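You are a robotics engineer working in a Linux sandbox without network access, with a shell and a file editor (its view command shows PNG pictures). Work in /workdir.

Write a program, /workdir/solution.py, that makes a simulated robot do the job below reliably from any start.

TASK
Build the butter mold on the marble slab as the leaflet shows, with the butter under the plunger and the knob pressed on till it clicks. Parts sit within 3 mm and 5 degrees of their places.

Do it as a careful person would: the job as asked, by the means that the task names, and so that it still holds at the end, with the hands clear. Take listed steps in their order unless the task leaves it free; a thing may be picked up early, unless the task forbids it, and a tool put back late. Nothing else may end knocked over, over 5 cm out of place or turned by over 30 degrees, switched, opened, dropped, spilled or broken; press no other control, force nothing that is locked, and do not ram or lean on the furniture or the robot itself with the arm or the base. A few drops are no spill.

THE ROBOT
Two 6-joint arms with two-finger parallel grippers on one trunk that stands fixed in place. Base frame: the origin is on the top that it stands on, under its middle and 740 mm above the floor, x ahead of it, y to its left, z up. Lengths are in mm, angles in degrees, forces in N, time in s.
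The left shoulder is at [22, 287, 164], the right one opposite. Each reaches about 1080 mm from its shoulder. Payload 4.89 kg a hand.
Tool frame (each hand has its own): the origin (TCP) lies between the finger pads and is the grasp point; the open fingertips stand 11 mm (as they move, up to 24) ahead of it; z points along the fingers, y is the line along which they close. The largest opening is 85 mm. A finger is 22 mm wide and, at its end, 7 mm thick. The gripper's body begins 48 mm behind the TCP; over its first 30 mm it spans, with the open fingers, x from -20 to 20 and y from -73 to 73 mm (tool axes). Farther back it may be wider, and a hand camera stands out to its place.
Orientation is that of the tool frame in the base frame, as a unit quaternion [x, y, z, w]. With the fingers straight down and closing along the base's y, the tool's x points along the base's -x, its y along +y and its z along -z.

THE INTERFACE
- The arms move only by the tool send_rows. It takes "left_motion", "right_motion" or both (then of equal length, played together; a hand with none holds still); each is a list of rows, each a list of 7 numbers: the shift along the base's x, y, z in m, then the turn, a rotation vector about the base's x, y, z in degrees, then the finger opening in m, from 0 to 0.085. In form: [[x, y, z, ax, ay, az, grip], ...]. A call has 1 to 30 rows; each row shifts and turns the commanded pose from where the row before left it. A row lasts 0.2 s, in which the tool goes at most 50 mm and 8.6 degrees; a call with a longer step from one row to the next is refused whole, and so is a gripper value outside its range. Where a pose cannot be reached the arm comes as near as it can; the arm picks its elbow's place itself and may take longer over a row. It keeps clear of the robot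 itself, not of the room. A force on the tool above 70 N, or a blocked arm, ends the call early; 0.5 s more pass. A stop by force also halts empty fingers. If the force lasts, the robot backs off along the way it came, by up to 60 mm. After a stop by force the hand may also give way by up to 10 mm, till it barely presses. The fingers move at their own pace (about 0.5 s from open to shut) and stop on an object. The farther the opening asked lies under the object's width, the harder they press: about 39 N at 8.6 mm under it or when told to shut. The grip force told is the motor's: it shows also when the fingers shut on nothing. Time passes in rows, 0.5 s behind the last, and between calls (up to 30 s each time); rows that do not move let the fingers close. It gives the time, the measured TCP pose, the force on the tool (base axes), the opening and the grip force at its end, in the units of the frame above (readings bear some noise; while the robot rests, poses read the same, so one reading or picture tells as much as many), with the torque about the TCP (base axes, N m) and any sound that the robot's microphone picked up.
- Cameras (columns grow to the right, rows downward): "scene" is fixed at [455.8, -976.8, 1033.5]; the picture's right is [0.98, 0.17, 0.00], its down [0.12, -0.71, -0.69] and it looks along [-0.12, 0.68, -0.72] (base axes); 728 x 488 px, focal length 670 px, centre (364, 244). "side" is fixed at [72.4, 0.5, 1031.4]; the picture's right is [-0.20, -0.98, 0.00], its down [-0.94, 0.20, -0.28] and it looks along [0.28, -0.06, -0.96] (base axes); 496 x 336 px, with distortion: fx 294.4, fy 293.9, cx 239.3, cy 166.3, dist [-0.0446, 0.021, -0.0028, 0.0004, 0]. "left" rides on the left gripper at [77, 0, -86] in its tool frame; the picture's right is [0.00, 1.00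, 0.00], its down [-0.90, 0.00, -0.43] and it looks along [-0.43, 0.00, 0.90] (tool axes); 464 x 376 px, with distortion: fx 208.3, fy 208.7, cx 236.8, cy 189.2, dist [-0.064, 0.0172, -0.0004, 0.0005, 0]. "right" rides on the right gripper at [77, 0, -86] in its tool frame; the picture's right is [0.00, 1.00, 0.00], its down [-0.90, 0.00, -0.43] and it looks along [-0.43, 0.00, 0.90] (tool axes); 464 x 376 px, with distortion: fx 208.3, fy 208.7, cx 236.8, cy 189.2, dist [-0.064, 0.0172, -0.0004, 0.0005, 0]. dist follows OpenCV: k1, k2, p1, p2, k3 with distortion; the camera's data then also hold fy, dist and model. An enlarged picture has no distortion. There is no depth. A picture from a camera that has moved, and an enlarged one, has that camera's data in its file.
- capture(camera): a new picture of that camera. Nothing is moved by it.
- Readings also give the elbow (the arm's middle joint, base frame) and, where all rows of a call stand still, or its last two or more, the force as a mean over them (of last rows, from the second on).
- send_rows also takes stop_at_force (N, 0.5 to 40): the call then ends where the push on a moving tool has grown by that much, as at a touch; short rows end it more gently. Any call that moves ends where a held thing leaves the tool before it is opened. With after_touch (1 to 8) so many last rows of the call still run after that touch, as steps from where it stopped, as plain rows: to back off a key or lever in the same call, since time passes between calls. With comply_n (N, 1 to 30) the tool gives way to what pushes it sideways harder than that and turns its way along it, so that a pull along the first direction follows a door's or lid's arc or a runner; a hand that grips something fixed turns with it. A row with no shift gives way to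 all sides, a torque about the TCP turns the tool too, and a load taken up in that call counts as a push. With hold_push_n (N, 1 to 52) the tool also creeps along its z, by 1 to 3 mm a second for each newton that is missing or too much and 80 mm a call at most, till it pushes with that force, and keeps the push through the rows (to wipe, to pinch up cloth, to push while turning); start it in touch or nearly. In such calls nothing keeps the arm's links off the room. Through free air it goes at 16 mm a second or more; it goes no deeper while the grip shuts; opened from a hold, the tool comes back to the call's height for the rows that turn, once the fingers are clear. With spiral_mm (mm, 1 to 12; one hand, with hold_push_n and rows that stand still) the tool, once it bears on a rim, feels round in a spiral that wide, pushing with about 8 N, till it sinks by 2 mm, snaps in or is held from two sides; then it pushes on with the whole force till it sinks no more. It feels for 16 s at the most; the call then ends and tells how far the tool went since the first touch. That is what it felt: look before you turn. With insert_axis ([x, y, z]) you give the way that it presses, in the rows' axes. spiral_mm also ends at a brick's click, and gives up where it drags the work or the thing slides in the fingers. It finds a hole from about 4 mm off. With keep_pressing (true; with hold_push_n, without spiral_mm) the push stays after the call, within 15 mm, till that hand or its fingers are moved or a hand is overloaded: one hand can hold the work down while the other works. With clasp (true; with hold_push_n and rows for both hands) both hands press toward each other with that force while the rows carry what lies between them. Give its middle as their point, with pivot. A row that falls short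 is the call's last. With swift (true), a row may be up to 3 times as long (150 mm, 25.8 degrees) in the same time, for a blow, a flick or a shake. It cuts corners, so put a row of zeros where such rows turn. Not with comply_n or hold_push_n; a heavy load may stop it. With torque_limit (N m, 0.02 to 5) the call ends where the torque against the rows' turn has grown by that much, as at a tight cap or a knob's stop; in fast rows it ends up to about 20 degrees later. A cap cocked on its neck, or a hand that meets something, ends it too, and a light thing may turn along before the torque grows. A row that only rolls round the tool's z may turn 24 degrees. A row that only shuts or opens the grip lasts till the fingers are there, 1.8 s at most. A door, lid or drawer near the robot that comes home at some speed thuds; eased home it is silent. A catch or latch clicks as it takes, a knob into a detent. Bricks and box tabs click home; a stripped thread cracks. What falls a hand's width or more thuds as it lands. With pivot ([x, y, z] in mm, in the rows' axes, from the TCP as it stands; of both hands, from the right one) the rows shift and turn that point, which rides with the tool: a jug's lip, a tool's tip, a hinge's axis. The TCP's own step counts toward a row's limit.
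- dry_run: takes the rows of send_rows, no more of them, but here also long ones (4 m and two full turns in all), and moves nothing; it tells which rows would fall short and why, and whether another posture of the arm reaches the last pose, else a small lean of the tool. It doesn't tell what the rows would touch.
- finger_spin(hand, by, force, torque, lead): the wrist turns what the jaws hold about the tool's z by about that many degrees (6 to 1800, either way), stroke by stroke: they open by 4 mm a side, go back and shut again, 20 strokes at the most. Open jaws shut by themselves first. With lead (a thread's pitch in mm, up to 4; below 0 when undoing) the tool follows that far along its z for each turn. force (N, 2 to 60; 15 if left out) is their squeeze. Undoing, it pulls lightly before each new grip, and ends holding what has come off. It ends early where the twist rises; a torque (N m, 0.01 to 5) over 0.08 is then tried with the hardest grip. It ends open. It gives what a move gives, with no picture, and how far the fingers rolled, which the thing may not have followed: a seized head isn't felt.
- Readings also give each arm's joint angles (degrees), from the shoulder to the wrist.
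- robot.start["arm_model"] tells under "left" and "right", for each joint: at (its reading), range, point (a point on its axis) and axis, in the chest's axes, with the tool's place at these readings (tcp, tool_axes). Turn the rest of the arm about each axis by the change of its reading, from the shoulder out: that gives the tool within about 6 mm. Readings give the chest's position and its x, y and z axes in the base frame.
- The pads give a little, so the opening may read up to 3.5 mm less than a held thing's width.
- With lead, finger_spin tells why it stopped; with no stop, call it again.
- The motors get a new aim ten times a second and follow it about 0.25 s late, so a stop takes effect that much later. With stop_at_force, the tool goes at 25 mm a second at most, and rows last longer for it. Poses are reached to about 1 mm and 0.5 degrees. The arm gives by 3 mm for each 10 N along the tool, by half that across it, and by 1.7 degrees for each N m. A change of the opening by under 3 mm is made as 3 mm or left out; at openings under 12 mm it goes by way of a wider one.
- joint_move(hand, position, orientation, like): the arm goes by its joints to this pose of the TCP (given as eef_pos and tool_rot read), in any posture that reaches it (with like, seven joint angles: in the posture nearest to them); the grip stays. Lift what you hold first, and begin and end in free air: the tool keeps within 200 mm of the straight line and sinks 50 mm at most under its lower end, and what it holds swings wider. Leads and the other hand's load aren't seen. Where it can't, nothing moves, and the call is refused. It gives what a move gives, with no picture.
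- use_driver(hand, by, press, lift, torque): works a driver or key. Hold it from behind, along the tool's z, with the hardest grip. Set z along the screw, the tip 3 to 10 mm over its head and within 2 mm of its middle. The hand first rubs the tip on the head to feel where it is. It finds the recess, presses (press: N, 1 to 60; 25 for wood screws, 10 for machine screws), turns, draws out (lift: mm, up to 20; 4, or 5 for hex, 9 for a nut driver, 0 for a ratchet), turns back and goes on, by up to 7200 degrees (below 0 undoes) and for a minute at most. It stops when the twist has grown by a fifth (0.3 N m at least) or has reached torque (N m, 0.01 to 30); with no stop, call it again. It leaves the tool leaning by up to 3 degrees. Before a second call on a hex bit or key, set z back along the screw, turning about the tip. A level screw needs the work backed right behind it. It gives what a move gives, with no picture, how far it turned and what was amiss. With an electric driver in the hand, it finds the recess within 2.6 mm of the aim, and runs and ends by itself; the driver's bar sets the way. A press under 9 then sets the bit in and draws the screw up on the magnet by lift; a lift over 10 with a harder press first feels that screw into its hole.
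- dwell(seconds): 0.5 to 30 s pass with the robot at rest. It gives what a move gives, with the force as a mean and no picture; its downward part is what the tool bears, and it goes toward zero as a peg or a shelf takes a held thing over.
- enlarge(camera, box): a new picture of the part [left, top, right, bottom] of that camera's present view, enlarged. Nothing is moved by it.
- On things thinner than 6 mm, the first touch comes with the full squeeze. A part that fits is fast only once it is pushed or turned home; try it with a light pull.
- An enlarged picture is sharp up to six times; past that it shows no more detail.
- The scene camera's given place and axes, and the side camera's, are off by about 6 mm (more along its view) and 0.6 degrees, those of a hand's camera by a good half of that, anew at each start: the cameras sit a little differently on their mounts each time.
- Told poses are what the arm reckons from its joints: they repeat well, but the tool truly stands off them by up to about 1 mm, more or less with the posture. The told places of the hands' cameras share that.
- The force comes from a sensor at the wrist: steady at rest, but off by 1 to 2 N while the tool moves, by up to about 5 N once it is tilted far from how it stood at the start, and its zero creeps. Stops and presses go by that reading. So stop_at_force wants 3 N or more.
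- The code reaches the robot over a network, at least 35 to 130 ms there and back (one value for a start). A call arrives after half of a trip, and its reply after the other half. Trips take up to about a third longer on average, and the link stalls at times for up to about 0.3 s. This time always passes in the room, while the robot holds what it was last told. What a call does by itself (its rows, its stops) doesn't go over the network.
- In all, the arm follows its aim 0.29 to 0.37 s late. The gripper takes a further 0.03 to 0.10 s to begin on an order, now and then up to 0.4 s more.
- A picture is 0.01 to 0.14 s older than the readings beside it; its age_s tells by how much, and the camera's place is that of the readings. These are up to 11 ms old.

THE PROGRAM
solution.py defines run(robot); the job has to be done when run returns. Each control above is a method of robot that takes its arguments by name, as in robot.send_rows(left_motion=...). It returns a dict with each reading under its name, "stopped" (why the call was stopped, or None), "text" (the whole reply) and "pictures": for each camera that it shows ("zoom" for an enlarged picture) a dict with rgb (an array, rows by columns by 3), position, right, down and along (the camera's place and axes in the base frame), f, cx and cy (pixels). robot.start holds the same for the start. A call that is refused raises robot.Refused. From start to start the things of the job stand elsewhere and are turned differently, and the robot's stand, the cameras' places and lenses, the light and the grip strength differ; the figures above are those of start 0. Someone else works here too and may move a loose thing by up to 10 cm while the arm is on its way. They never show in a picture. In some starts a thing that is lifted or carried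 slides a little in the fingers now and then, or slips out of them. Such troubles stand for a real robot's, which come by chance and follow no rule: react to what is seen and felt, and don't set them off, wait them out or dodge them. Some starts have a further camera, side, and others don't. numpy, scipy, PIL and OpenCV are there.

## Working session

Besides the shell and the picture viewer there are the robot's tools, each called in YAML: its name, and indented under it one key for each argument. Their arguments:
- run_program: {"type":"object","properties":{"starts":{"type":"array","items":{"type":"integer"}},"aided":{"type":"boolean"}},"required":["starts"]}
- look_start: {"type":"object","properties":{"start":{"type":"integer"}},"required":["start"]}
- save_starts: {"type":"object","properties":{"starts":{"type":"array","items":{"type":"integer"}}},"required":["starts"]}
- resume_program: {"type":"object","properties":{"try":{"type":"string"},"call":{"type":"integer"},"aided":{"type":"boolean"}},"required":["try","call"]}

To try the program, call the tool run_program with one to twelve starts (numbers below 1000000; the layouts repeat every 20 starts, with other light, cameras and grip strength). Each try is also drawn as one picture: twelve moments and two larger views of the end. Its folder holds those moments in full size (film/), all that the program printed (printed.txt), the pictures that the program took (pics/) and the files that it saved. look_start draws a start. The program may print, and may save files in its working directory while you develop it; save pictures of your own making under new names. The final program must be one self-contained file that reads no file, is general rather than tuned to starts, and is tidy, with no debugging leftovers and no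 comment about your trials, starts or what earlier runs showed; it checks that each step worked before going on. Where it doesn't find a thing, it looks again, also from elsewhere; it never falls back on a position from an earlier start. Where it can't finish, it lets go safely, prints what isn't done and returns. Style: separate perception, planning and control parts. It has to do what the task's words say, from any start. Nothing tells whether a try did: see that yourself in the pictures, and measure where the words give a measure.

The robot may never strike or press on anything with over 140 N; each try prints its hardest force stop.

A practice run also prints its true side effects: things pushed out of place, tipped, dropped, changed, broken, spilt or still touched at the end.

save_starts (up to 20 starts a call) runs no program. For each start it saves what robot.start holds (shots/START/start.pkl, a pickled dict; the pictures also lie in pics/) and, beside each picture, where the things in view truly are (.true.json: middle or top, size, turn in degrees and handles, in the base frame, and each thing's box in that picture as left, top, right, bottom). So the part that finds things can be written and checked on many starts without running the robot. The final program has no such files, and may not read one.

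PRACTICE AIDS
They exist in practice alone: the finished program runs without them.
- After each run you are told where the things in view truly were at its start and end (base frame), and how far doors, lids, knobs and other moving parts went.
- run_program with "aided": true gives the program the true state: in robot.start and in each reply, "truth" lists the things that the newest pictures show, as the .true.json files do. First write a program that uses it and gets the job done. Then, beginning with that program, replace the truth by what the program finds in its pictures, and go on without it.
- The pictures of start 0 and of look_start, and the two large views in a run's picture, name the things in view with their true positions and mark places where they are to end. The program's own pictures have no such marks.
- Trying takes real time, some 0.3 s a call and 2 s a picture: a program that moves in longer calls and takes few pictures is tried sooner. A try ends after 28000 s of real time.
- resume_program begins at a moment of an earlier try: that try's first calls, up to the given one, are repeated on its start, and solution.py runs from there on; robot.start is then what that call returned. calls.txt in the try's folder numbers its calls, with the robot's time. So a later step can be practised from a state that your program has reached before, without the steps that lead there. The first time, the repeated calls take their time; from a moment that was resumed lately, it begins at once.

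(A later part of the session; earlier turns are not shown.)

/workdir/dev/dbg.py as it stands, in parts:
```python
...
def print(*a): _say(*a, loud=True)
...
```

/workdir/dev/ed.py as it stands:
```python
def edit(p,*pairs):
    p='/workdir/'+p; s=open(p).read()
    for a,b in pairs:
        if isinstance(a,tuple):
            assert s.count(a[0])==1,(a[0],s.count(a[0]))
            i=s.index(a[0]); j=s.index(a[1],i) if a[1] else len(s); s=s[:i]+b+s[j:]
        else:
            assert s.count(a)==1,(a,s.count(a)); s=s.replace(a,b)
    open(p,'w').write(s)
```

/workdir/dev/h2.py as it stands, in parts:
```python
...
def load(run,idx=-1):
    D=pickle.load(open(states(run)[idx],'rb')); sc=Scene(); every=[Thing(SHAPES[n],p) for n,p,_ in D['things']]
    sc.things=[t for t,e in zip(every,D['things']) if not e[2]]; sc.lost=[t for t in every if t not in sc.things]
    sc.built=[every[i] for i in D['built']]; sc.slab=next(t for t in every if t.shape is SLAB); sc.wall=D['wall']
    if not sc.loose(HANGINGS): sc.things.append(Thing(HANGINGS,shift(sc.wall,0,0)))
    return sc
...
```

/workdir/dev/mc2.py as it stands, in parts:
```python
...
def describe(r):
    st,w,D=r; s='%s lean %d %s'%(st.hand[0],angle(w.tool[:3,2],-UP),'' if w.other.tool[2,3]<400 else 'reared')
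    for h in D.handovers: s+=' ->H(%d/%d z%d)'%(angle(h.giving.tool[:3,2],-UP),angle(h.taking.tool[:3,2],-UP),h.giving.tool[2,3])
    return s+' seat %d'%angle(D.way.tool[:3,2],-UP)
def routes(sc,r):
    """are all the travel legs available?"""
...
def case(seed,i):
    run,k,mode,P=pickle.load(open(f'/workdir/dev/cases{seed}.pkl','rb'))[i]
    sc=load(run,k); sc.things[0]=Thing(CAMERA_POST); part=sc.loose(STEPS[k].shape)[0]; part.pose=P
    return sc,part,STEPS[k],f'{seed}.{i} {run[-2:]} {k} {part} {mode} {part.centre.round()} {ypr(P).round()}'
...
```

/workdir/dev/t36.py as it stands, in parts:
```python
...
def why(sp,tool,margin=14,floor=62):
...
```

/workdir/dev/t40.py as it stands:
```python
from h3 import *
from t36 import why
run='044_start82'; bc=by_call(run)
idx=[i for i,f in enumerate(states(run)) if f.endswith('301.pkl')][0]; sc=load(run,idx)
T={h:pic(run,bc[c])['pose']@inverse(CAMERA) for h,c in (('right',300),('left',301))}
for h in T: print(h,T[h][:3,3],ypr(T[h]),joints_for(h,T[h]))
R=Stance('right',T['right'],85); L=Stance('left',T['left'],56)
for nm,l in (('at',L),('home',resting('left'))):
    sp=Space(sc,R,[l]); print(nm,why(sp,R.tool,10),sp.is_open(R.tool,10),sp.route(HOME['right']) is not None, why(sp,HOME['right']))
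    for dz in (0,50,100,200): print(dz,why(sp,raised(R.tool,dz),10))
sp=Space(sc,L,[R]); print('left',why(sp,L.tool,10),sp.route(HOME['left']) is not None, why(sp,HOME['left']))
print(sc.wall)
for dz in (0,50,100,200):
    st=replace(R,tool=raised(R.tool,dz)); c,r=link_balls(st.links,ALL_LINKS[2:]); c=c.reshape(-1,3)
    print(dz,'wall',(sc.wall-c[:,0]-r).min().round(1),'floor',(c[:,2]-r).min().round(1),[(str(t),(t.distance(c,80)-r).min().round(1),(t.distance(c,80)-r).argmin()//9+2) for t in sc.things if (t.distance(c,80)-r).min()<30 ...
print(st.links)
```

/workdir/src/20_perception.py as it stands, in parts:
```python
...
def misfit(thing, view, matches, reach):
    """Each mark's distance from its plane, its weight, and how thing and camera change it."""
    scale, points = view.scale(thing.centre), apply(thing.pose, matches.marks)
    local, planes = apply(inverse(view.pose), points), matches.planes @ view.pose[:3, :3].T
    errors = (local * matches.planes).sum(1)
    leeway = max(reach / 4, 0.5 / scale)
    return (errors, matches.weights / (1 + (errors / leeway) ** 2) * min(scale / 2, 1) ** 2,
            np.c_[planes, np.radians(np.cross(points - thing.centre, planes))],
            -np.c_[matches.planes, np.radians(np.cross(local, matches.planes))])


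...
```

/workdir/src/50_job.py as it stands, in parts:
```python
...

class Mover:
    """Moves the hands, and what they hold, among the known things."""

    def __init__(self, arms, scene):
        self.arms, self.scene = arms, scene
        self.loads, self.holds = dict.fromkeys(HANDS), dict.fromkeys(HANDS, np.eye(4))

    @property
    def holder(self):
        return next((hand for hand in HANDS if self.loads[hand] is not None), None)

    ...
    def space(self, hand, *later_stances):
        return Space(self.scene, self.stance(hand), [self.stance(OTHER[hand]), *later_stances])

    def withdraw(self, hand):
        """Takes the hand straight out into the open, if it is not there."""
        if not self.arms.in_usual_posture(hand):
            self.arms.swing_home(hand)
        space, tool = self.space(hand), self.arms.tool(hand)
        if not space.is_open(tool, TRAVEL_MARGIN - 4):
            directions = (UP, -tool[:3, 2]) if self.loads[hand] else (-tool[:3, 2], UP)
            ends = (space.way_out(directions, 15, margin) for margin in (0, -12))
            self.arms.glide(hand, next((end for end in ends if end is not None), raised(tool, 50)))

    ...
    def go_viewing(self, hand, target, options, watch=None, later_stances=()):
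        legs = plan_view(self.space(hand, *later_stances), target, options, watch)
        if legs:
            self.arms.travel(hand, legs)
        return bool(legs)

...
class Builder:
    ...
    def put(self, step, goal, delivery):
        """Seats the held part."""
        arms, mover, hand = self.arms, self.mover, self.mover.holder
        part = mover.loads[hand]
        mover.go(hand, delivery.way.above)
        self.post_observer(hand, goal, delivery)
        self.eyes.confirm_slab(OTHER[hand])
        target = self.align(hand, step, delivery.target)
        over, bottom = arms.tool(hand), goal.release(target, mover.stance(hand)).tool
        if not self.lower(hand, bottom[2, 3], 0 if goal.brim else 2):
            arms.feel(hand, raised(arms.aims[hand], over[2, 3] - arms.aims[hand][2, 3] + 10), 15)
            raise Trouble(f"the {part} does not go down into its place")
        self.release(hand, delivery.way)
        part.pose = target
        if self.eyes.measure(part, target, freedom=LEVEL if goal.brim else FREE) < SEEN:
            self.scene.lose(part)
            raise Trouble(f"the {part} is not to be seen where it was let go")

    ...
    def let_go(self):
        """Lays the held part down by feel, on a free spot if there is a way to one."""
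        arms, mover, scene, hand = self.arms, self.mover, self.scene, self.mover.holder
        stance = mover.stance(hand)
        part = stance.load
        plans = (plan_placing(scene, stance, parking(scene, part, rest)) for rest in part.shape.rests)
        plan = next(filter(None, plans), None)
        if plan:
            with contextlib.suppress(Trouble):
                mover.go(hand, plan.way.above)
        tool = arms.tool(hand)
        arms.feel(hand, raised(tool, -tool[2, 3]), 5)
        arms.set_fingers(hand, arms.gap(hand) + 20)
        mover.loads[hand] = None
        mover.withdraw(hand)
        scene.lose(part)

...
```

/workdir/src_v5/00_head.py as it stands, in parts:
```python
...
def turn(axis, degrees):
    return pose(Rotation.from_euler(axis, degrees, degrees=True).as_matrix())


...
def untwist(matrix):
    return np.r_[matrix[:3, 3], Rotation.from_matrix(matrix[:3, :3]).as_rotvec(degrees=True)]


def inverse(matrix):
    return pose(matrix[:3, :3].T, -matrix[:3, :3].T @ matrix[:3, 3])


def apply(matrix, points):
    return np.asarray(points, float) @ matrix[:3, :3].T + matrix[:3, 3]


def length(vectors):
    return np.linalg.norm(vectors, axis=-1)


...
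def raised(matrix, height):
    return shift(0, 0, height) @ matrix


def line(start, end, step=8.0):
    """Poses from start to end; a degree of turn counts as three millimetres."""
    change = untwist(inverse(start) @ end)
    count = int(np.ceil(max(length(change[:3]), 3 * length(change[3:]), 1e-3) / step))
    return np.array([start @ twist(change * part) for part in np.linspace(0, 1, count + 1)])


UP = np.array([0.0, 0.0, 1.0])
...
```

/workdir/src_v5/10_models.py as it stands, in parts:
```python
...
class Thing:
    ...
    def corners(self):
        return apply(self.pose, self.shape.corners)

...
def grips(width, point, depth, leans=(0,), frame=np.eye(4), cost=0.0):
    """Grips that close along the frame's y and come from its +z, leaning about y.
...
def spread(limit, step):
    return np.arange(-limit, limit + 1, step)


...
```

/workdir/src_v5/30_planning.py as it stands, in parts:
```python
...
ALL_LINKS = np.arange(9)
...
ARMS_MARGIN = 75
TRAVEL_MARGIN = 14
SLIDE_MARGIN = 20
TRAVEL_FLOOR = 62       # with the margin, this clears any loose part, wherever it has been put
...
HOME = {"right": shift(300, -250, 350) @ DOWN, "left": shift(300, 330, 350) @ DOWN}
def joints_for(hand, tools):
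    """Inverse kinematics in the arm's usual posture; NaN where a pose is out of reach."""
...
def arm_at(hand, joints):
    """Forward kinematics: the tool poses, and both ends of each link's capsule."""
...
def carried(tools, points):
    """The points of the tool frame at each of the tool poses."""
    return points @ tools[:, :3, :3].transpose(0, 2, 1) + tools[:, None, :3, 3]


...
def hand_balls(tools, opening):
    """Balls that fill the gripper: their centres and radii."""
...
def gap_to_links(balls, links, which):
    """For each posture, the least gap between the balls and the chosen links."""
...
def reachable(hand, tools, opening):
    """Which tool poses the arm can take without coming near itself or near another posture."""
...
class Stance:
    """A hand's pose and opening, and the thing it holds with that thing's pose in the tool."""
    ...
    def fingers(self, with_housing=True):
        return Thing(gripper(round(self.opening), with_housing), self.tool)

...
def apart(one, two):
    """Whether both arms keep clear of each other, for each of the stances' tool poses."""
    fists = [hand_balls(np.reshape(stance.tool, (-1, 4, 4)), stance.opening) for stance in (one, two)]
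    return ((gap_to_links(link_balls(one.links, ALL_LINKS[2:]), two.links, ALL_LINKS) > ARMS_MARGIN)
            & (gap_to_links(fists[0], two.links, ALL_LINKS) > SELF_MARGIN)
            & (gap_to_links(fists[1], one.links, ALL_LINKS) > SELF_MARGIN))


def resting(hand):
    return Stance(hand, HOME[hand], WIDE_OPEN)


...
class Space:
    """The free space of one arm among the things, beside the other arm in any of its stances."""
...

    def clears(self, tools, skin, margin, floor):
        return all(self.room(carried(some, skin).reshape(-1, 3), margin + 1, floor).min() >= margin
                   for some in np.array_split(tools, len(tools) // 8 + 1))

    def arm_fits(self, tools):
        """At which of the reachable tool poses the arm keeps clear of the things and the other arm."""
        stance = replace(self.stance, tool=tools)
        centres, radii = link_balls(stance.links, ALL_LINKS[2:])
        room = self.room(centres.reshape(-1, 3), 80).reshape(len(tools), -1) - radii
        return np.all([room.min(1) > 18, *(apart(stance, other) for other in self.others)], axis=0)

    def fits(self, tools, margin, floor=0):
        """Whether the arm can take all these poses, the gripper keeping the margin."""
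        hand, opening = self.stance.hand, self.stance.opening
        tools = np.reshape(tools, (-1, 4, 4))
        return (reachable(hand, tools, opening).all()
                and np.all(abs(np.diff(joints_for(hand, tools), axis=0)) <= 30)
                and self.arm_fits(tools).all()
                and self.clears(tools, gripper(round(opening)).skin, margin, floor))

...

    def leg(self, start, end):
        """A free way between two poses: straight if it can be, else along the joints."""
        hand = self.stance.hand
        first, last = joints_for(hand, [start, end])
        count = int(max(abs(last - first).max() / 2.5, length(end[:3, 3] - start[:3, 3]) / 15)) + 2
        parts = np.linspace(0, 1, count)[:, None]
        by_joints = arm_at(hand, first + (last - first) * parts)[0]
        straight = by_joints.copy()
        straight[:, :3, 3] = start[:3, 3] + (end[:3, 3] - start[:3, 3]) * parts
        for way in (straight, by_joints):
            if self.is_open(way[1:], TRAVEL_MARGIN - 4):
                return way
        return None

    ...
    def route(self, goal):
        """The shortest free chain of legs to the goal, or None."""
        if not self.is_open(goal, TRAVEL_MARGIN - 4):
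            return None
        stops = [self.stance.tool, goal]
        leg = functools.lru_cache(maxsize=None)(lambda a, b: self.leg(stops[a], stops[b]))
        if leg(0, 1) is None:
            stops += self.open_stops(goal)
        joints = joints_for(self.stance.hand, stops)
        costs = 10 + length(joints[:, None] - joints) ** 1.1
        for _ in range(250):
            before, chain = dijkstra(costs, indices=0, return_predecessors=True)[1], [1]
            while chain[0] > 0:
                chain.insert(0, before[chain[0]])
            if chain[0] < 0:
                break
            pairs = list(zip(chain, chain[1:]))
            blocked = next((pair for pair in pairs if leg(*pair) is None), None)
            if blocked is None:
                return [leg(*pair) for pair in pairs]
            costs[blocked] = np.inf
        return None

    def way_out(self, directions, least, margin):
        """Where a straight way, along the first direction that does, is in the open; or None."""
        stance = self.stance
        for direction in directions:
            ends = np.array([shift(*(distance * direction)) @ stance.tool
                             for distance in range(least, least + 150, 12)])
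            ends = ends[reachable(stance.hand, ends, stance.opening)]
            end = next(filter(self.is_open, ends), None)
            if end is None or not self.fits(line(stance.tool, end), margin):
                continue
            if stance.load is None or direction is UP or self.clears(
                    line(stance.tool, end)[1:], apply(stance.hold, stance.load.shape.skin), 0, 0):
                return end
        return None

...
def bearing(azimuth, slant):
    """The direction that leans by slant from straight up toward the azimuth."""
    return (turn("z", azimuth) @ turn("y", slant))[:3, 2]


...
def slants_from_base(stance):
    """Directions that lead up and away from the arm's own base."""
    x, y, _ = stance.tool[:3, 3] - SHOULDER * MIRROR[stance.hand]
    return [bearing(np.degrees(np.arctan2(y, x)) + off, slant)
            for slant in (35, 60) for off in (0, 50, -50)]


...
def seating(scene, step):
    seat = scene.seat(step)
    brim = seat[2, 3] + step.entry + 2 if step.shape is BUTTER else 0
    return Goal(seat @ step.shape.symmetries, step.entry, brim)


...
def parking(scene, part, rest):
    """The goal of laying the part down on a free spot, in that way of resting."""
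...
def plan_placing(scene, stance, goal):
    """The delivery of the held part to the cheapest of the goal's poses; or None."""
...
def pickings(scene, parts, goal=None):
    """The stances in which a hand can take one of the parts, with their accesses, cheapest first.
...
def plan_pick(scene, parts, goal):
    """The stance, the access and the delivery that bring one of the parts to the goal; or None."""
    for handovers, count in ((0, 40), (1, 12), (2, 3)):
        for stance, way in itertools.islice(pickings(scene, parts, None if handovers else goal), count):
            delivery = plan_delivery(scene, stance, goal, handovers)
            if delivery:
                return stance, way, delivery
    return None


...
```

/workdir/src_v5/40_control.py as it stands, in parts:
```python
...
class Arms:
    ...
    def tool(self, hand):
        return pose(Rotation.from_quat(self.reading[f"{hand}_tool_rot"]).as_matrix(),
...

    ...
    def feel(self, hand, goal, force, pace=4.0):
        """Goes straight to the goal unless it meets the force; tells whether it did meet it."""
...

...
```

View /tmp/m.png

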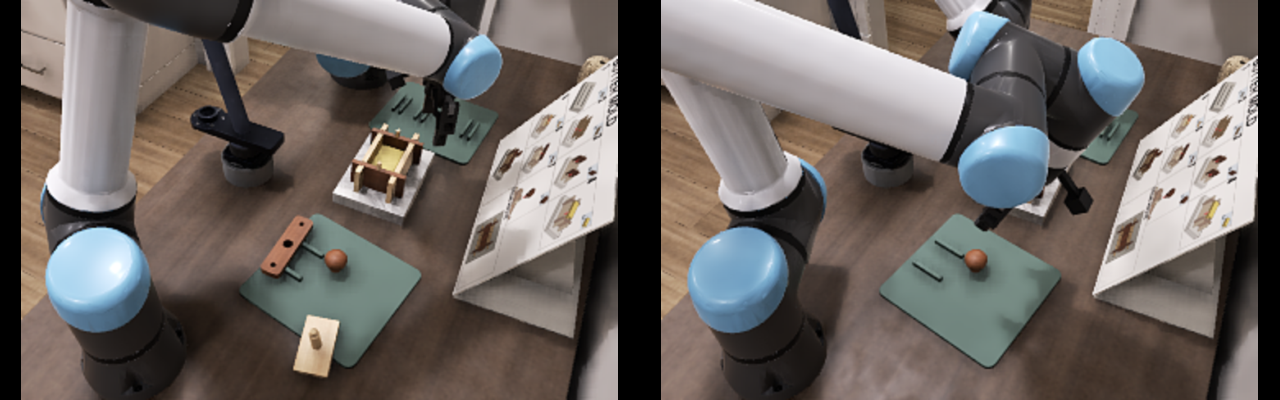

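```bash
cd /workdir; export OMP_NUM_THREADS=1; PYTHONPATH=dev python3 - <<'E'
from ed import edit
edit('src/30_planning.py',(('''    def fits(self, tools, margin, floor=0):''','''    def leg(self, start, end):'''),'''    def arm_follows(self, tools):
        """Whether the arm can go through these tool poses, clear of itself and all else."""
        hand, tools = self.stance.hand, np.reshape(tools, (-1, 4, 4))
        return (reachable(hand, tools, self.stance.opening).all()
                and np.all(abs(np.diff(joints_for(hand, tools), axis=0)) <= 30)
                and self.arm_fits(tools).all())

    def fits(self, tools, margin):
        """Whether the arm can take all these poses, the gripper keeping the margin."""
        return self.arm_follows(tools) and self.clears(tools, self.stance.fingers().shape.skin, margin)

    def is_aloft(self, tools, margin=TRAVEL_MARGIN):
        """Whether gripper and load are far from everything, and high over all loose parts."""
        tools, stance = np.reshape(tools, (-1, 4, 4)), self.stance
        if not self.clears(tools, stance.fingers().shape.skin, margin, TRAVEL_FLOOR):
            return False
        if stance.load is None:
            return True
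        skin = apply(stance.hold, stance.load.shape.skin)
        balls = carried(tools, skin[::5]), np.zeros(len(skin[::5]))
        own = arm_at(stance.hand, joints_for(stance.hand, tools))[1]
        gaps = [gap_to_links(balls, other.links, ALL_LINKS).min() for other in self.others]
        return (min(gap_to_links(balls, own, ALL_LINKS[:7]).min(), *gaps) > margin
                and self.clears(tools, skin, margin + SLIDE_MARGIN, TRAVEL_FLOOR - SLIDE_MARGIN))

    def is_open(self, tools, margin=TRAVEL_MARGIN):
        return self.arm_follows(tools) and self.is_aloft(tools, margin)

'''),
('''    def clears(self, tools, skin, margin, floor):
''','''    def clears(self, tools, skin, margin, floor=0):
        tools = np.reshape(tools, (-1, 4, 4))
'''),
('''        """A free way between two poses: straight if it can be, else along the joints."""
''','''        """A free way between two poses: straight if it can be, else along the joints.

        An arm that has come to rest within its margins is given a few steps to leave them.
        """
'''),
('''        for way in (straight, by_joints):
            if self.is_open(way[1:], TRAVEL_MARGIN - 4):
''','''        grace = 1 if self.arm_follows(start) else min(3, count - 1)
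        for way in (straight, by_joints):
            if self.arm_follows(way[grace:]) and self.is_aloft(way[1:], PASSING_MARGIN):
'''),
('''self.is_open(goal, TRAVEL_MARGIN - 4)''','''self.is_open(goal, PASSING_MARGIN)'''),
('''TRAVEL_MARGIN = 14
''','''TRAVEL_MARGIN, PASSING_MARGIN = 14, 10     # where a way ends, and along it
'''),
('''            if end is None or not self.fits(line(stance.tool, end), margin):
                continue
            if stance.load is None or direction is UP or self.clears(
                    line(stance.tool, end)[1:], apply(stance.hold, stance.load.shape.skin), 0, 0):
                return end
''','''            if end is None:
                continue
            way = line(stance.tool, end)[1:]
            if self.fits(way, margin) and (stance.load is None or direction is UP or self.clears(
                    way, apply(stance.hold, stance.load.shape.skin), 0)):
                return end
'''))
edit('src/50_job.py',('''        if not space.is_open(tool, TRAVEL_MARGIN - 4):''','''        if not space.is_aloft(tool, PASSING_MARGIN):'''))
E
grep -n "TRAVEL_MARGIN\|\.fits(\|\.clears(" src/*.py; cd dev; python3 t40.py 2>&1 | head -14
```

```text
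src/30_planning.py:18:TRAVEL_MARGIN, PASSING_MARGIN = 14, 10     # where a way ends, and along it
src/30_planning.py:211:        return self.arm_follows(tools) and self.clears(tools, self.stance.fingers().shape.skin, margin)
src/30_planning.py:213:    def is_aloft(self, tools, margin=TRAVEL_MARGIN):
src/30_planning.py:216:        if not self.clears(tools, stance.fingers().shape.skin, margin, TRAVEL_FLOOR):
src/30_planning.py:225:                and self.clears(tools, skin, margin + SLIDE_MARGIN, TRAVEL_FLOOR - SLIDE_MARGIN))
src/30_planning.py:227:    def is_open(self, tools, margin=TRAVEL_MARGIN):
src/30_planning.py:290:            if self.fits(way, margin) and (stance.load is None or direction is UP or self.clears(
src/30_planning.py:382:        if space.fits(stance.tool, margin):
src/30_planning.py:602:        if space.fits(line(stance.tool, shift(*travel) @ stance.tool), 0.5):
right [348.06 -61.25 167.93] [  75.6  -31.6 -132.2] [[ 12.14   9.94 112.43  80.93  49.81  86.46]]
left [256.    92.83 151.28] [  91.3   -0.  -179.7] [[ 38.39 -11.84 130.21 118.16  89.83 -50.26]]
at arm-thing False True ok
0 arm-thing
50 arm-thing
100 arm-thing
200 arm-thing
home arm-thing False True ok
0 arm-thing
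50 arm-thing
100 arm-thing
200 arm-thing
left ok True ok
619.0
```

```bash
cd /workdir; export OMP_NUM_THREADS=1; cat res.sh build.sh; ./res.sh 044_start82 301; cd dev; cat mc2.py | head -40; (timeout 500 python3 mc2.py 0 > /tmp/mc0.txt 2>&1 &)
```

```text
#!/bin/bash
# usage: res.sh RUN CALL [extras]: build a debug program that resumes from the saved state
cd /workdir; f=runs/$1/state_$2.pkl; shift; shift
python3 -c "print('\nRESUME =', repr(open('$f','rb').read()))" > /tmp/resume.py
./build.sh /tmp/resume.py dev/dbg.py "$@"
#!/bin/bash
# usage: build.sh [extra files to append]
cd /workdir; cat src/[0-9]*.py "$@" > solution.py; python3 -m py_compile solution.py && wc -l solution.py
2426 solution.py
from h2 import *
import mc
def describe(r):
    st,w,D=r; s='%s lean %d %s'%(st.hand[0],angle(w.tool[:3,2],-UP),'' if w.other.tool[2,3]<400 else 'reared')
    for h in D.handovers: s+=' ->H(%d/%d z%d)'%(angle(h.giving.tool[:3,2],-UP),angle(h.taking.tool[:3,2],-UP),h.giving.tool[2,3])
    return s+' seat %d'%angle(D.way.tool[:3,2],-UP)
def routes(sc,r):
    """are all the travel legs available?"""
    st,w,D=r; out=''
    def go(stance,other,goal,tag):
        nonlocal out
        if Space(sc,stance,[other]).route(goal) is None: out+=' NOROUTE:'+tag
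    go(replace(resting(st.hand),opening=w.opening),w.other,w.outside,'pick')
    cur=replace(st,tool=w.above); keep=st.load.pose
    for h in D.handovers:
        o=OTHER[cur.hand]
        go(cur,resting(o),h.giving.tool,'give'); cur=replace(cur,tool=h.giving.tool); st.load.pose=cur.tool@cur.hold
        go(replace(resting(o),opening=h.taking.opening),cur,h.taking.outside,'take')
        go(Stance(cur.hand,h.giving.outside,h.giving.opening),h.taker,HOME[cur.hand],'leave')
        cur=h.taker
    go(cur,resting(OTHER[cur.hand]),D.way.above,'seat'); st.load.pose=keep
    return out
def chain(sc,part,step,depth=3):
    goal=seating(sc,step); t=time.time(); r=plan_pick(sc,[part],goal); dt=time.time()-t
    if r: return 'OK '+describe(r)+' %.0fs'%dt+routes(sc,r)
    s='none(%.0fs)'%dt
    if not depth: return s+' FAIL'
    pk=next(pickings(sc,[part]),None)
    if pk:
        st=pk[0]; plan=next(filter(None,(plan_placing(sc,st,parking(sc,part,rest)) for rest in part.shape.rests)),None)
        if plan is None: return s+' pick-nopark FAIL'
        part.pose=plan.target; return s+' park '+chain(sc,part,step,depth-1)
    t=time.time(); T=drags_into_the_clear(sc,part); d=next((d for d in T[:20] if plan_touch(sc,part,0 if part.shape in (KNOB,PLUNGER) else 20,spread(50,25),d)),None)
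    if d is None: return s+' nodrag(%d) FAIL'%len(T)
    part.pose=mc.settle(sc,part,part.centre[:2]+d[:2],pose(part.pose[:3,:3]),np.random.default_rng(0),150)
    return s+' drag%s(%.0fs) '%(d[:2].round(),time.time()-t)+chain(sc,part,step,depth-1)
def case(seed,i):
    run,k,mode,P=pickle.load(open(f'/workdir/dev/cases{seed}.pkl','rb'))[i]
    sc=load(run,k); sc.things[0]=Thing(CAMERA_POST); part=sc.loose(STEPS[k].shape)[0]; part.pose=P
    return sc,part,STEPS[k],f'{seed}.{i} {run[-2:]} {k} {part} {mode} {part.centre.round()} {ypr(P).round()}'
```

resume_program:
  try: "044_start82"
  call: 301

```text
start 82: the program ran to its end; ended at 797 s after 42 calls; force stops 0; side effects: none; picture: runs/045_start82/film.png
truly, at the start (base frame, mm): marble slab middle [255.0, 94.0, 14.0], turned -89.0 degrees; long mold board middle [365.0, 310.0, 38.0], turned -96.0 degrees; short mold board middle [312.0, 316.0, 42.0], turned -96.0 degrees; long mold board middle [258.0, 321.0, 38.0], turned -96.0 degrees; short mold board middle [204.0, 327.0, 42.0], turned -96.0 degrees; cold butter block middle [343.0, -204.0, 23.0], turned -17.0 degrees; butter plunger middle [300.0, -295.0, 41.0], turned 103.0 degrees; mold yoke middle [173.0, -149.0, 24.0], turned 90.0 degrees; plunger knob middle [261.0, -143.0, 26.0], turned -154.0 degrees; butter mold leaflet middle [539.0, 111.0, 133.0], turned -87.0 degrees; ball of twine middle [576.0, 610.0, 35.0], turned -160.0 degrees; green rack board middle [285.0, 318.0, 10.0], turned -96.0 degrees
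truly, at the end (base frame, mm): marble slab middle [255.0, 94.0, 14.0], turned -89.0 degrees; long mold board middle [224.0, 93.0, 50.0], turned 92.0 degrees; short mold board middle [254.0, 143.0, 62.0], turned -179.0 degrees; long mold board middle [288.0, 94.0, 50.0], turned 91.0 degrees; short mold board middle [257.0, 43.0, 62.0], turned 1.0 degrees; cold butter block middle [254.0, 93.0, 43.0], turned 92.0 degrees; butter plunger middle [256.0, 93.0, 92.0], turned 91.0 degrees; mold yoke middle [256.0, 93.0, 86.0], turned 91.0 degrees; plunger knob middle [256.0, 93.0, 133.0], turned -123.0 degrees; green rack board middle [283.0, 318.0, 10.0], turned -96.0 degrees; green parts board middle [267.0, -172.0, 9.0], turned -100.0 degrees; butter mold leaflet middle [539.0, 111.0, 133.0], turned -87.0 degrees
[343   797] The butter mold is built.
[343   797] END built 8
```

```bash
cd /workdir; sleep 200; cat /tmp/mc0.txt | cut -c1-200 | tail -40; pgrep -af mc2; tail -12 dev/mc2.py
```

```text
0.20 74 6 yoke dropped [ 156. -194.   11.] [-105.    2. -170.] OK r lean 12  seat 10 0s
0.21 78 1 long board moved [396. 398.  69.] [122. -24. -45.] OK l lean 50  seat 0 0s
0.22 62 7 knob dropped [ 319. -123.   25.] [-52. -48.  52.] OK l lean 36  seat 29 1s
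0.23 62 1 long board moved [269. 263.  42.] [ 69. -10.  37.] OK l lean 37  seat 0 0s
0.24 61 6 yoke moved [ 130. -274.   12.] [157.   4.  -2.] OK r lean 65  seat 70 6s
0.25 72 3 short board dropped [279. 344.  23.] [-120.   -9.   97.] OK l lean 11  ->H(56/35 z233) seat 0 5s
0.26 78 0 long board moved [376. 415.  38.] [71.  0.  0.] OK l lean 0  seat 0 0s
0.27 62 6 yoke dropped [261. -30.  35.] [ 103.  -11. -144.] OK r lean 36  seat 0 0s
0.28 69 6 yoke moved [ 338. -269.   14.] [-20.   0.   1.] OK r lean 0  seat 0 0s
0.29 73 6 yoke dropped [ 117. -114.    6.] [-71.   0. 179.] OK r lean 0  seat 0 0s
0.30 79 4 butter moved [341. -46.  26.] [92.  0. 56.] OK r lean 34  ->H(37/52 z236) seat 89 5s
0.31 66 7 knob dropped [258. -61.  17.] [34. 20. 64.] OK r lean 51  seat 14 1s
0.32 79 1 long board moved [330. 339.  63.] [172. -18. -86.] OK l lean 18  ->H(12/81 z232) seat 9 9s
0.33 72 7 knob moved [256. -54.  18.] [-38.  -0. 180.] OK r lean 0  ->H(84/95 z231) seat 0 2s
0.34 69 0 long board dropped [200. 168.  22.] [-170.   14.   90.] OK l lean 13  ->H(57/33 z229) seat 0 5s
0.35 62 7 knob dropped [275. -48.  18.] [34.  0.  0.] OK r lean 0  seat 0 1s
0.36 67 6 yoke moved [ 122. -189.    6.] [77.  0.  0.] OK r lean 10  seat 9 1s
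0.37 64 2 short board dropped [290. 231.  12.] [-110.    7.   90.] OK r lean 6  ->H(25/64 z238) seat 9 5s
0.38 76 4 butter dropped [ 305. -105.   23.] [-25.  -6. 168.] OK r lean 13  seat 0 0s
0.39 70 2 short board moved [199. 186.  19.] [105.  -9. -90.] OK l lean 9  ->H(21/68 z234) seat 0 6s
0.40 72 7 knob dropped [209.  63.  45.] [ 26. -16. -66.] none(4s) drag[-27.  14.](9s) none(1s) drag[-27.  14.](9s) OK l lean 16  seat 60 3s
0.41 78 3 short board dropped [386. 199.  38.] [135.  24. 144.] OK l lean 58  ->H(56/35 z233) seat 0 11s
0.42 71 3 short board moved [247. 361.  15.] [  79.   -1. -109.] OK l lean 49  ->H(60/29 z231) seat 0 4s
0.43 60 7 knob dropped [ 351. -177.   19.] [124. -24.  52.] none(2s) drag[70.  5.](2s) OK r lean 21  seat 45 1s
0.44 64 3 short board dropped [181. 117.  44.] [ -2. -52.  91.] OK l lean 51  ->H(56/35 z221) seat 0 5s
0.45 67 0 long board moved [349. 328.  69.] [61.  8. 71.] OK l lean 70  seat 39 2s
0.46 74 1 long board dropped [248. 370.  65.] [23.  4. 77.] OK l lean 77  seat 0 5s
0.47 72 7 knob moved [ 232. -180.   25.] [-101.   59.  -35.] OK r lean 64  seat 0 1s
0.48 63 4 butter moved [ 339. -171.   23.] [91.  0.  0.] OK r lean 0  seat 0 0s
0.49 74 0 long board dropped [297. 181.  32.] [106.  12.  94.] OK l lean 13  ->H(56/35 z241) seat 0 6s
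0.50 68 1 long board moved [295. 286.  60.] [ 56. -22.  40.] OK l lean 45  seat 0 0s
0.51 75 2 short board moved [217. 275.  42.] [122.   0.   7.] OK l lean 6  seat 0 0s
0.52 60 5 plunger moved [ 506. -342.   34.] [56. -0.  0.] OK r lean 14  seat 15 3s
0.53 61 4 butter moved [ 346. -260.   41.] [-25. -31.  -1.] OK r lean 31  seat 0 1s
0.54 65 3 short board moved [247. 385.  41.] [ 57.  -0. -25.] OK l lean 71  ->H(48/21 z235) seat 0 7s
0.55 63 1 long board dropped [299. 272.  66.] [131.  -3.  88.] OK l lean 3  ->H(69/25 z214) seat 0 6s
0.56 63 3 short board moved [242. 372.  16.] [133.  10.  94.] OK l lean 6  ->H(54/35 z235) seat 0 10s
0.57 73 5 plunger moved [ 236. -359.   34.] [96.  0. -0.] OK r lean 14  seat 14 0s
0.58 75 7 knob moved [ 482. -344.   17.] [ 87. -41. -58.] OK l lean 51  seat 14 1s NOROUTE:pick NOROUTE:seat
0.59 74 1 long board moved [270. 279.  19.] [ 94. -10. -90.] OK l lean 9  ->H(28/65 z247) seat 0 10s
    t=time.time(); T=drags_into_the_clear(sc,part); d=next((d for d in T[:20] if plan_touch(sc,part,0 if part.shape in (KNOB,PLUNGER) else 20,spread(50,25),d)),None)
    if d is None: return s+' nodrag(%d) FAIL'%len(T)
    part.pose=mc.settle(sc,part,part.centre[:2]+d[:2],pose(part.pose[:3,:3]),np.random.default_rng(0),150)
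    return s+' drag%s(%.0fs) '%(d[:2].round(),time.time()-t)+chain(sc,part,step,depth-1)
def case(seed,i):
    run,k,mode,P=pickle.load(open(f'/workdir/dev/cases{seed}.pkl','rb'))[i]
    sc=load(run,k); sc.things[0]=Thing(CAMERA_POST); part=sc.loose(STEPS[k].shape)[0]; part.pose=P
    return sc,part,STEPS[k],f'{seed}.{i} {run[-2:]} {k} {part} {mode} {part.centre.round()} {ypr(P).round()}'
if __name__=='__main__':
    seed=int(sys.argv[1])
    for i in (map(int,sys.argv[2:]) if sys.argv[2:] else range(len(pickle.load(open(f'cases{seed}.pkl','rb'))))):
        sc,part,step,tag=case(seed,i); print(tag,chain(sc,part,step),flush=True)
```

```bash
cd /workdir; grep -c OK /tmp/mc0.txt; grep "FAIL\|NOROUTE" /tmp/mc0.txt; export OMP_NUM_THREADS=1; cd dev; cat > t41.py <<'E'
from mc2 import *
from t36 import why
sc,part,step,tag=case(0,58)
for k in range(4):
    sc.setbacks=k
    r=plan_pick(sc,[part],seating(sc,step)); print(k,describe(r),routes(sc,r))
    st,w,D=r
    sp=Space(sc,replace(resting(st.hand),opening=w.opening),[w.other]); print(w.outside[:3,3],joints_for(st.hand,w.outside),why(sp,w.outside),why(sp,HOME[st.hand]))
E
python3 t41.py
```

```text
60
0.58 75 7 knob moved [ 482. -344.   17.] [ 87. -41. -58.] OK l lean 51  seat 14 1s NOROUTE:pick NOROUTE:seat
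0 l lean 51  seat 14  NOROUTE:pick NOROUTE:seat
[ 519.57 -360.03  103.5 ] [[  62.86   68.72   33.08  111.34  140.67 -102.96]] ok ok
1 l lean 51  seat 14  NOROUTE:pick NOROUTE:seat
[ 519.57 -360.03  103.5 ] [[  62.86   68.72   33.08  111.34  140.67 -102.96]] ok ok
2 l lean 51  seat 14  NOROUTE:pick NOROUTE:seat
[ 519.57 -360.03  103.5 ] [[  62.86   68.72   33.08  111.34  140.67 -102.96]] ok ok
3 l lean 51  seat 14  NOROUTE:pick NOROUTE:seat
[ 519.57 -360.03  103.5 ] [[  62.86   68.72   33.08  111.34  140.67 -102.96]] ok ok
```

```bash
cd /workdir; export OMP_NUM_THREADS=1; PYTHONPATH=dev python3 - <<'E'
from ed import edit
edit('src/30_planning.py',('''            if delivery:
                return stance, way, delivery
''','''            at_home = Stance(stance.hand, HOME[stance.hand], way.opening)
            if delivery and Space(scene, at_home, [way.other]).route(way.outside):
                return stance, way, delivery
'''))
E
cd dev; time python3 mc2.py 0 58 45 46 54; (timeout 570 python3 mc2.py 1 > /tmp/mc1.txt 2>&1 ) ; grep -c OK /tmp/mc1.txt; grep "FAIL\|NOROUTE\|none" /tmp/mc1.txt
```

```text
0.58 75 7 knob moved [ 482. -344.   17.] [ 87. -41. -58.] OK r lean 21  seat 44 4s
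0.45 67 0 long board moved [349. 328.  69.] [61.  8. 71.] OK l lean 70  seat 39 2s
0.46 74 1 long board dropped [248. 370.  65.] [23.  4. 77.] OK l lean 77  seat 0 4s
0.54 65 3 short board moved [247. 385.  41.] [ 57.  -0. -25.] OK l lean 71  ->H(48/21 z235) seat 0 7s
60
1.11 72 6 yoke dropped [242. -39.  12.] [   4.    0. -159.] none(2s) drag[-70.  -5.](4s) OK r lean 3  seat 0 1s
real	0m21.276s
user	0m20.848s
sys	0m0.271s
```

```bash
cd /workdir; awk 'length>100 {print FILENAME":"FNR": "$0}' src/*.py; ./build.sh; python3 - <<'E'
import ast,re,collections
src=open('solution.py').read(); T=ast.parse(src)
names=collections.Counter(re.findall(r'[A-Za-z_]\w*',src))
for n in ast.walk(T):
    if isinstance(n,(ast.FunctionDef,ast.ClassDef)) and names[n.name]<2: print('unused def',n.name)
    if isinstance(n,ast.Name) and isinstance(n.ctx,ast.Store) and names[n.id]<2: print('unused',n.id)
    if isinstance(n,ast.FunctionDef):
        loads={x.id for x in ast.walk(n) if isinstance(x,ast.Name) and isinstance(x.ctx,ast.Load)}
        for a in n.args.args:
            if a.arg not in loads and a.arg!='self': print('unused arg',n.name,a.arg)
        for x in ast.walk(n):
            if isinstance(x,ast.Name) and isinstance(x.ctx,ast.Store) and x.id not in loads and x.id!='_': print('unused local',n.name,x.id)
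E
```

```text
src/10_models.py:224:             spare += grips(height, (x, -5, height / 2), depth, spread(60, 15), turn("x", 90), 16 - depth)
src/10_models.py:302:         ways += grips(38, (0, 0, 24), depth, frame=turn("y", lean), cost=abs(lean) / 10 + 10 - depth)
src/20_perception.py:199:                     errors, weights, by_thing, by_camera = misfit(things[index], view, matches, reach)
src/30_planning.py:155:     fists = [hand_balls(np.reshape(stance.tool, (-1, 4, 4)), stance.opening) for stance in (one, two)]
src/30_planning.py:196:         """At which of the reachable tool poses the arm keeps clear of the things and the other arm."""
src/30_planning.py:211:         return self.arm_follows(tools) and self.clears(tools, self.stance.fingers().shape.skin, margin)
src/30_planning.py:252:         joints = chance.normal(chance.dirichlet([0.25] * 3, 150) @ ends, chance.uniform(3, 16, (150, 1)))
src/30_planning.py:317:     sides = [(slant, bearing(azimuth, slant)) for azimuth in range(0, 360, 30) for slant in (17, 32)]
src/30_planning.py:383:             outside = space.way_out([-stance.tool[:3, 2], UP, *slants_from_base(stance)], 45, margin)
src/30_planning.py:516:         places = places[apart(one, two) & spaces[0].arm_fits(one.tool) & spaces[1].arm_fits(two.tool)]
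src/30_planning.py:579:         for stance, way in itertools.islice(pickings(scene, parts, None if handovers else goal), count):
src/30_planning.py:594:     ways = [grip for yaw in range(0, 180, 15) for grip in grips(opening, top, 0, leans, turn("z", yaw))]
src/40_control.py:77:         aim = min(path, key=lambda aim: length(untwist(inverse(aim) @ tool))) if stopped else path[-1]
src/50_job.py:169:         for azimuth, slant, distance in ((180, 30, 280), (70, 25, 240), (-70, 25, 260), (0, 5, 220)):
src/50_job.py:194:             loose = [thing for thing in scene.things if thing.shape.colour and thing not in scene.mold]
src/50_job.py:229:         self.mover.go_viewing(hand, part.centre, [(0, UP, 190), (1, UP, 240)], part.corners[::7] + 30 * UP)
src/50_job.py:272:         """Finds how the part truly sits in the fingers; if it has slid far, plans have to change."""
src/50_job.py:356:         if (arms.feel(hand, raised(way.tool, 5), 4) or not arms.feel(hand, raised(way.tool, -7), 3, 1)):
src/50_job.py:411:             arms.feel(hand, raised(arms.aims[hand], bottom - beyond - arms.aims[hand][2, 3]), 4, 1.5)
src/50_job.py:450:         plans = (plan_placing(scene, stance, parking(scene, part, rest)) for rest in part.shape.rests)
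src/50_job.py:478:         """Takes the part up and gives its delivery; one that is hemmed in is slid into the clear."""
2323 solution.py
unused def run
unused def __str__
```

```bash
cd /workdir; export OMP_NUM_THREADS=1; PYTHONPATH=dev python3 - <<'E'
from ed import edit
edit('src/10_models.py',
('''            spare += grips(height, (x, -5, height / 2), depth, spread(60, 15), turn("x", 90), 16 - depth)
''','''            spare += grips(height, (x, -5, height / 2), depth, spread(60, 15), turn("x", 90),
                           16 - depth)
'''),
('''        ways += grips(38, (0, 0, 24), depth, frame=turn("y", lean), cost=abs(lean) / 10 + 10 - depth)
''','''        ways += grips(38, (0, 0, 24), depth, frame=turn("y", lean),
                      cost=abs(lean) / 10 + 10 - depth)
'''))
edit('src/20_perception.py',
('''                    errors, weights, by_thing, by_camera = misfit(things[index], view, matches, reach)
                    slopes = np.c_[by_thing, by_camera, by_camera]
''','''                    errors, weights, slopes = misfit(things[index], view, matches, reach)
'''),
('''    """Each mark's distance from its plane, its weight, and how thing and camera change it."""''',
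 '''    """Each mark's distance from its plane, its weight, and its slopes by thing, view and mount."""'''),
('''    return (errors, matches.weights / (1 + (errors / leeway) ** 2) * min(scale / 2, 1) ** 2,
            np.c_[planes, np.radians(np.cross(points - thing.centre, planes))],
            -np.c_[matches.planes, np.radians(np.cross(local, matches.planes))])
''','''    by_thing = np.c_[planes, np.radians(np.cross(points - thing.centre, planes))]
    by_camera = -np.c_[matches.planes, np.radians(np.cross(local, matches.planes))]
    return (errors, matches.weights / (1 + (errors / leeway) ** 2) * min(scale / 2, 1) ** 2,
            np.c_[by_thing, by_camera, by_camera])
'''))
edit('src/30_planning.py',
('''    fists = [hand_balls(np.reshape(stance.tool, (-1, 4, 4)), stance.opening) for stance in (one, two)]
''','''    fists = [hand_balls(np.reshape(each.tool, (-1, 4, 4)), each.opening) for each in (one, two)]
'''),
('''"""At which of the reachable tool poses the arm keeps clear of the things and the other arm."""''',
 '''"""At which of the reachable tool poses the arm is clear of the things and the other arm."""'''),
('''        return self.arm_follows(tools) and self.clears(tools, self.stance.fingers().shape.skin, margin)
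''','''        skin = self.stance.fingers().shape.skin
        return self.arm_follows(tools) and self.clears(tools, skin, margin)
'''),
('''        joints = chance.normal(chance.dirichlet([0.25] * 3, 150) @ ends, chance.uniform(3, 16, (150, 1)))
''','''        between = chance.dirichlet([0.25] * 3, 150) @ ends
        joints = chance.normal(between, chance.uniform(3, 16, (150, 1)))
'''),
('''    sides = [(slant, bearing(azimuth, slant)) for azimuth in range(0, 360, 30) for slant in (17, 32)]
''','''    sides = [(slant, bearing(way, slant)) for way in range(0, 360, 30) for slant in (17, 32)]
'''),
('''            outside = space.way_out([-stance.tool[:3, 2], UP, *slants_from_base(stance)], 45, margin)
''','''            directions = [-stance.tool[:3, 2], UP, *slants_from_base(stance)]
            outside = space.way_out(directions, 45, margin)
'''),
('''        places = places[apart(one, two) & spaces[0].arm_fits(one.tool) & spaces[1].arm_fits(two.tool)]
''','''        places = places[apart(one, two) & spaces[0].arm_fits(one.tool)
                        & spaces[1].arm_fits(two.tool)]
'''),
('''        for stance, way in itertools.islice(pickings(scene, parts, None if handovers else goal), count):
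''','''        options = pickings(scene, parts, None if handovers else goal)
        for stance, way in itertools.islice(options, count):
'''),
('''    ways = [grip for yaw in range(0, 180, 15) for grip in grips(opening, top, 0, leans, turn("z", yaw))]
''','''    ways = [grip for yaw in range(0, 180, 15)
            for grip in grips(opening, top, 0, leans, turn("z", yaw))]
'''))
edit('src/40_control.py',
('''        aim = min(path, key=lambda aim: length(untwist(inverse(aim) @ tool))) if stopped else path[-1]
''','''        aim = min(path if stopped else path[-1:],
                  key=lambda passed: length(untwist(inverse(passed) @ tool)))
'''))
edit('src/50_job.py',
('''        for azimuth, slant, distance in ((180, 30, 280), (70, 25, 240), (-70, 25, 260), (0, 5, 220)):
''','''        for azimuth, slant, distance in CALIBRATION_VIEWS:
'''),
('''

class Mover:''','''
CALIBRATION_VIEWS = ((180, 30, 280), (70, 25, 240), (-70, 25, 260), (0, 5, 220))


class Mover:'''),
('''            loose = [thing for thing in scene.things if thing.shape.colour and thing not in scene.mold]
''','''            loose = [thing for thing in scene.things
                     if thing.shape.colour and thing not in scene.mold]
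'''),
('''        self.mover.go_viewing(hand, part.centre, [(0, UP, 190), (1, UP, 240)], part.corners[::7] + 30 * UP)
''','''        self.mover.go_viewing(hand, part.centre, [(0, UP, 190), (1, UP, 240)],
                              part.corners[::7] + 30 * UP)
'''),
('''"""Finds how the part truly sits in the fingers; if it has slid far, plans have to change."""''',
 '''"""Finds how the part truly sits in the fingers; if it has slid far, plans must change."""'''),
('''        if (arms.feel(hand, raised(way.tool, 5), 4) or not arms.feel(hand, raised(way.tool, -7), 3, 1)):
''','''        early = arms.feel(hand, raised(way.tool, 5), 4)
        if early or not arms.feel(hand, raised(way.tool, -7), 3, 1):
'''),
('''            arms.feel(hand, raised(arms.aims[hand], bottom - beyond - arms.aims[hand][2, 3]), 4, 1.5)
''','''            arms.feel(hand, at_height(arms.aims[hand], bottom - beyond), 4, 1.5)
'''),
('''            arms.feel(hand, raised(arms.aims[hand], over[2, 3] - arms.aims[hand][2, 3] + 10), 15)
''','''            arms.feel(hand, at_height(arms.aims[hand], over[2, 3] + 10), 15)
'''),
('''        plans = (plan_placing(scene, stance, parking(scene, part, rest)) for rest in part.shape.rests)
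        plan = next(filter(None, plans), None)
''','''        goals = (parking(scene, part, rest) for rest in part.shape.rests)
        plan = next(filter(None, (plan_placing(scene, stance, goal) for goal in goals)), None)
'''),
('''        tool = arms.tool(hand)
        arms.feel(hand, raised(tool, -tool[2, 3]), 5)
''','''        arms.feel(hand, at_height(arms.tool(hand), 0), 5)
'''),
('''"""Takes the part up and gives its delivery; one that is hemmed in is slid into the clear."""''',
 '''"""Takes the part up and gives its delivery; a hemmed-in one is slid into the clear."""'''))
edit('src/00_head.py',('''def line(start''','''def at_height(matrix, height):
    return raised(matrix, height - matrix[2, 3])


def line(start'''))
E
awk 'length>100 {print FILENAME":"FNR": "$0}' src/*.py; ./build.sh dev/dbg.py
```

```text
2442 solution.py
```

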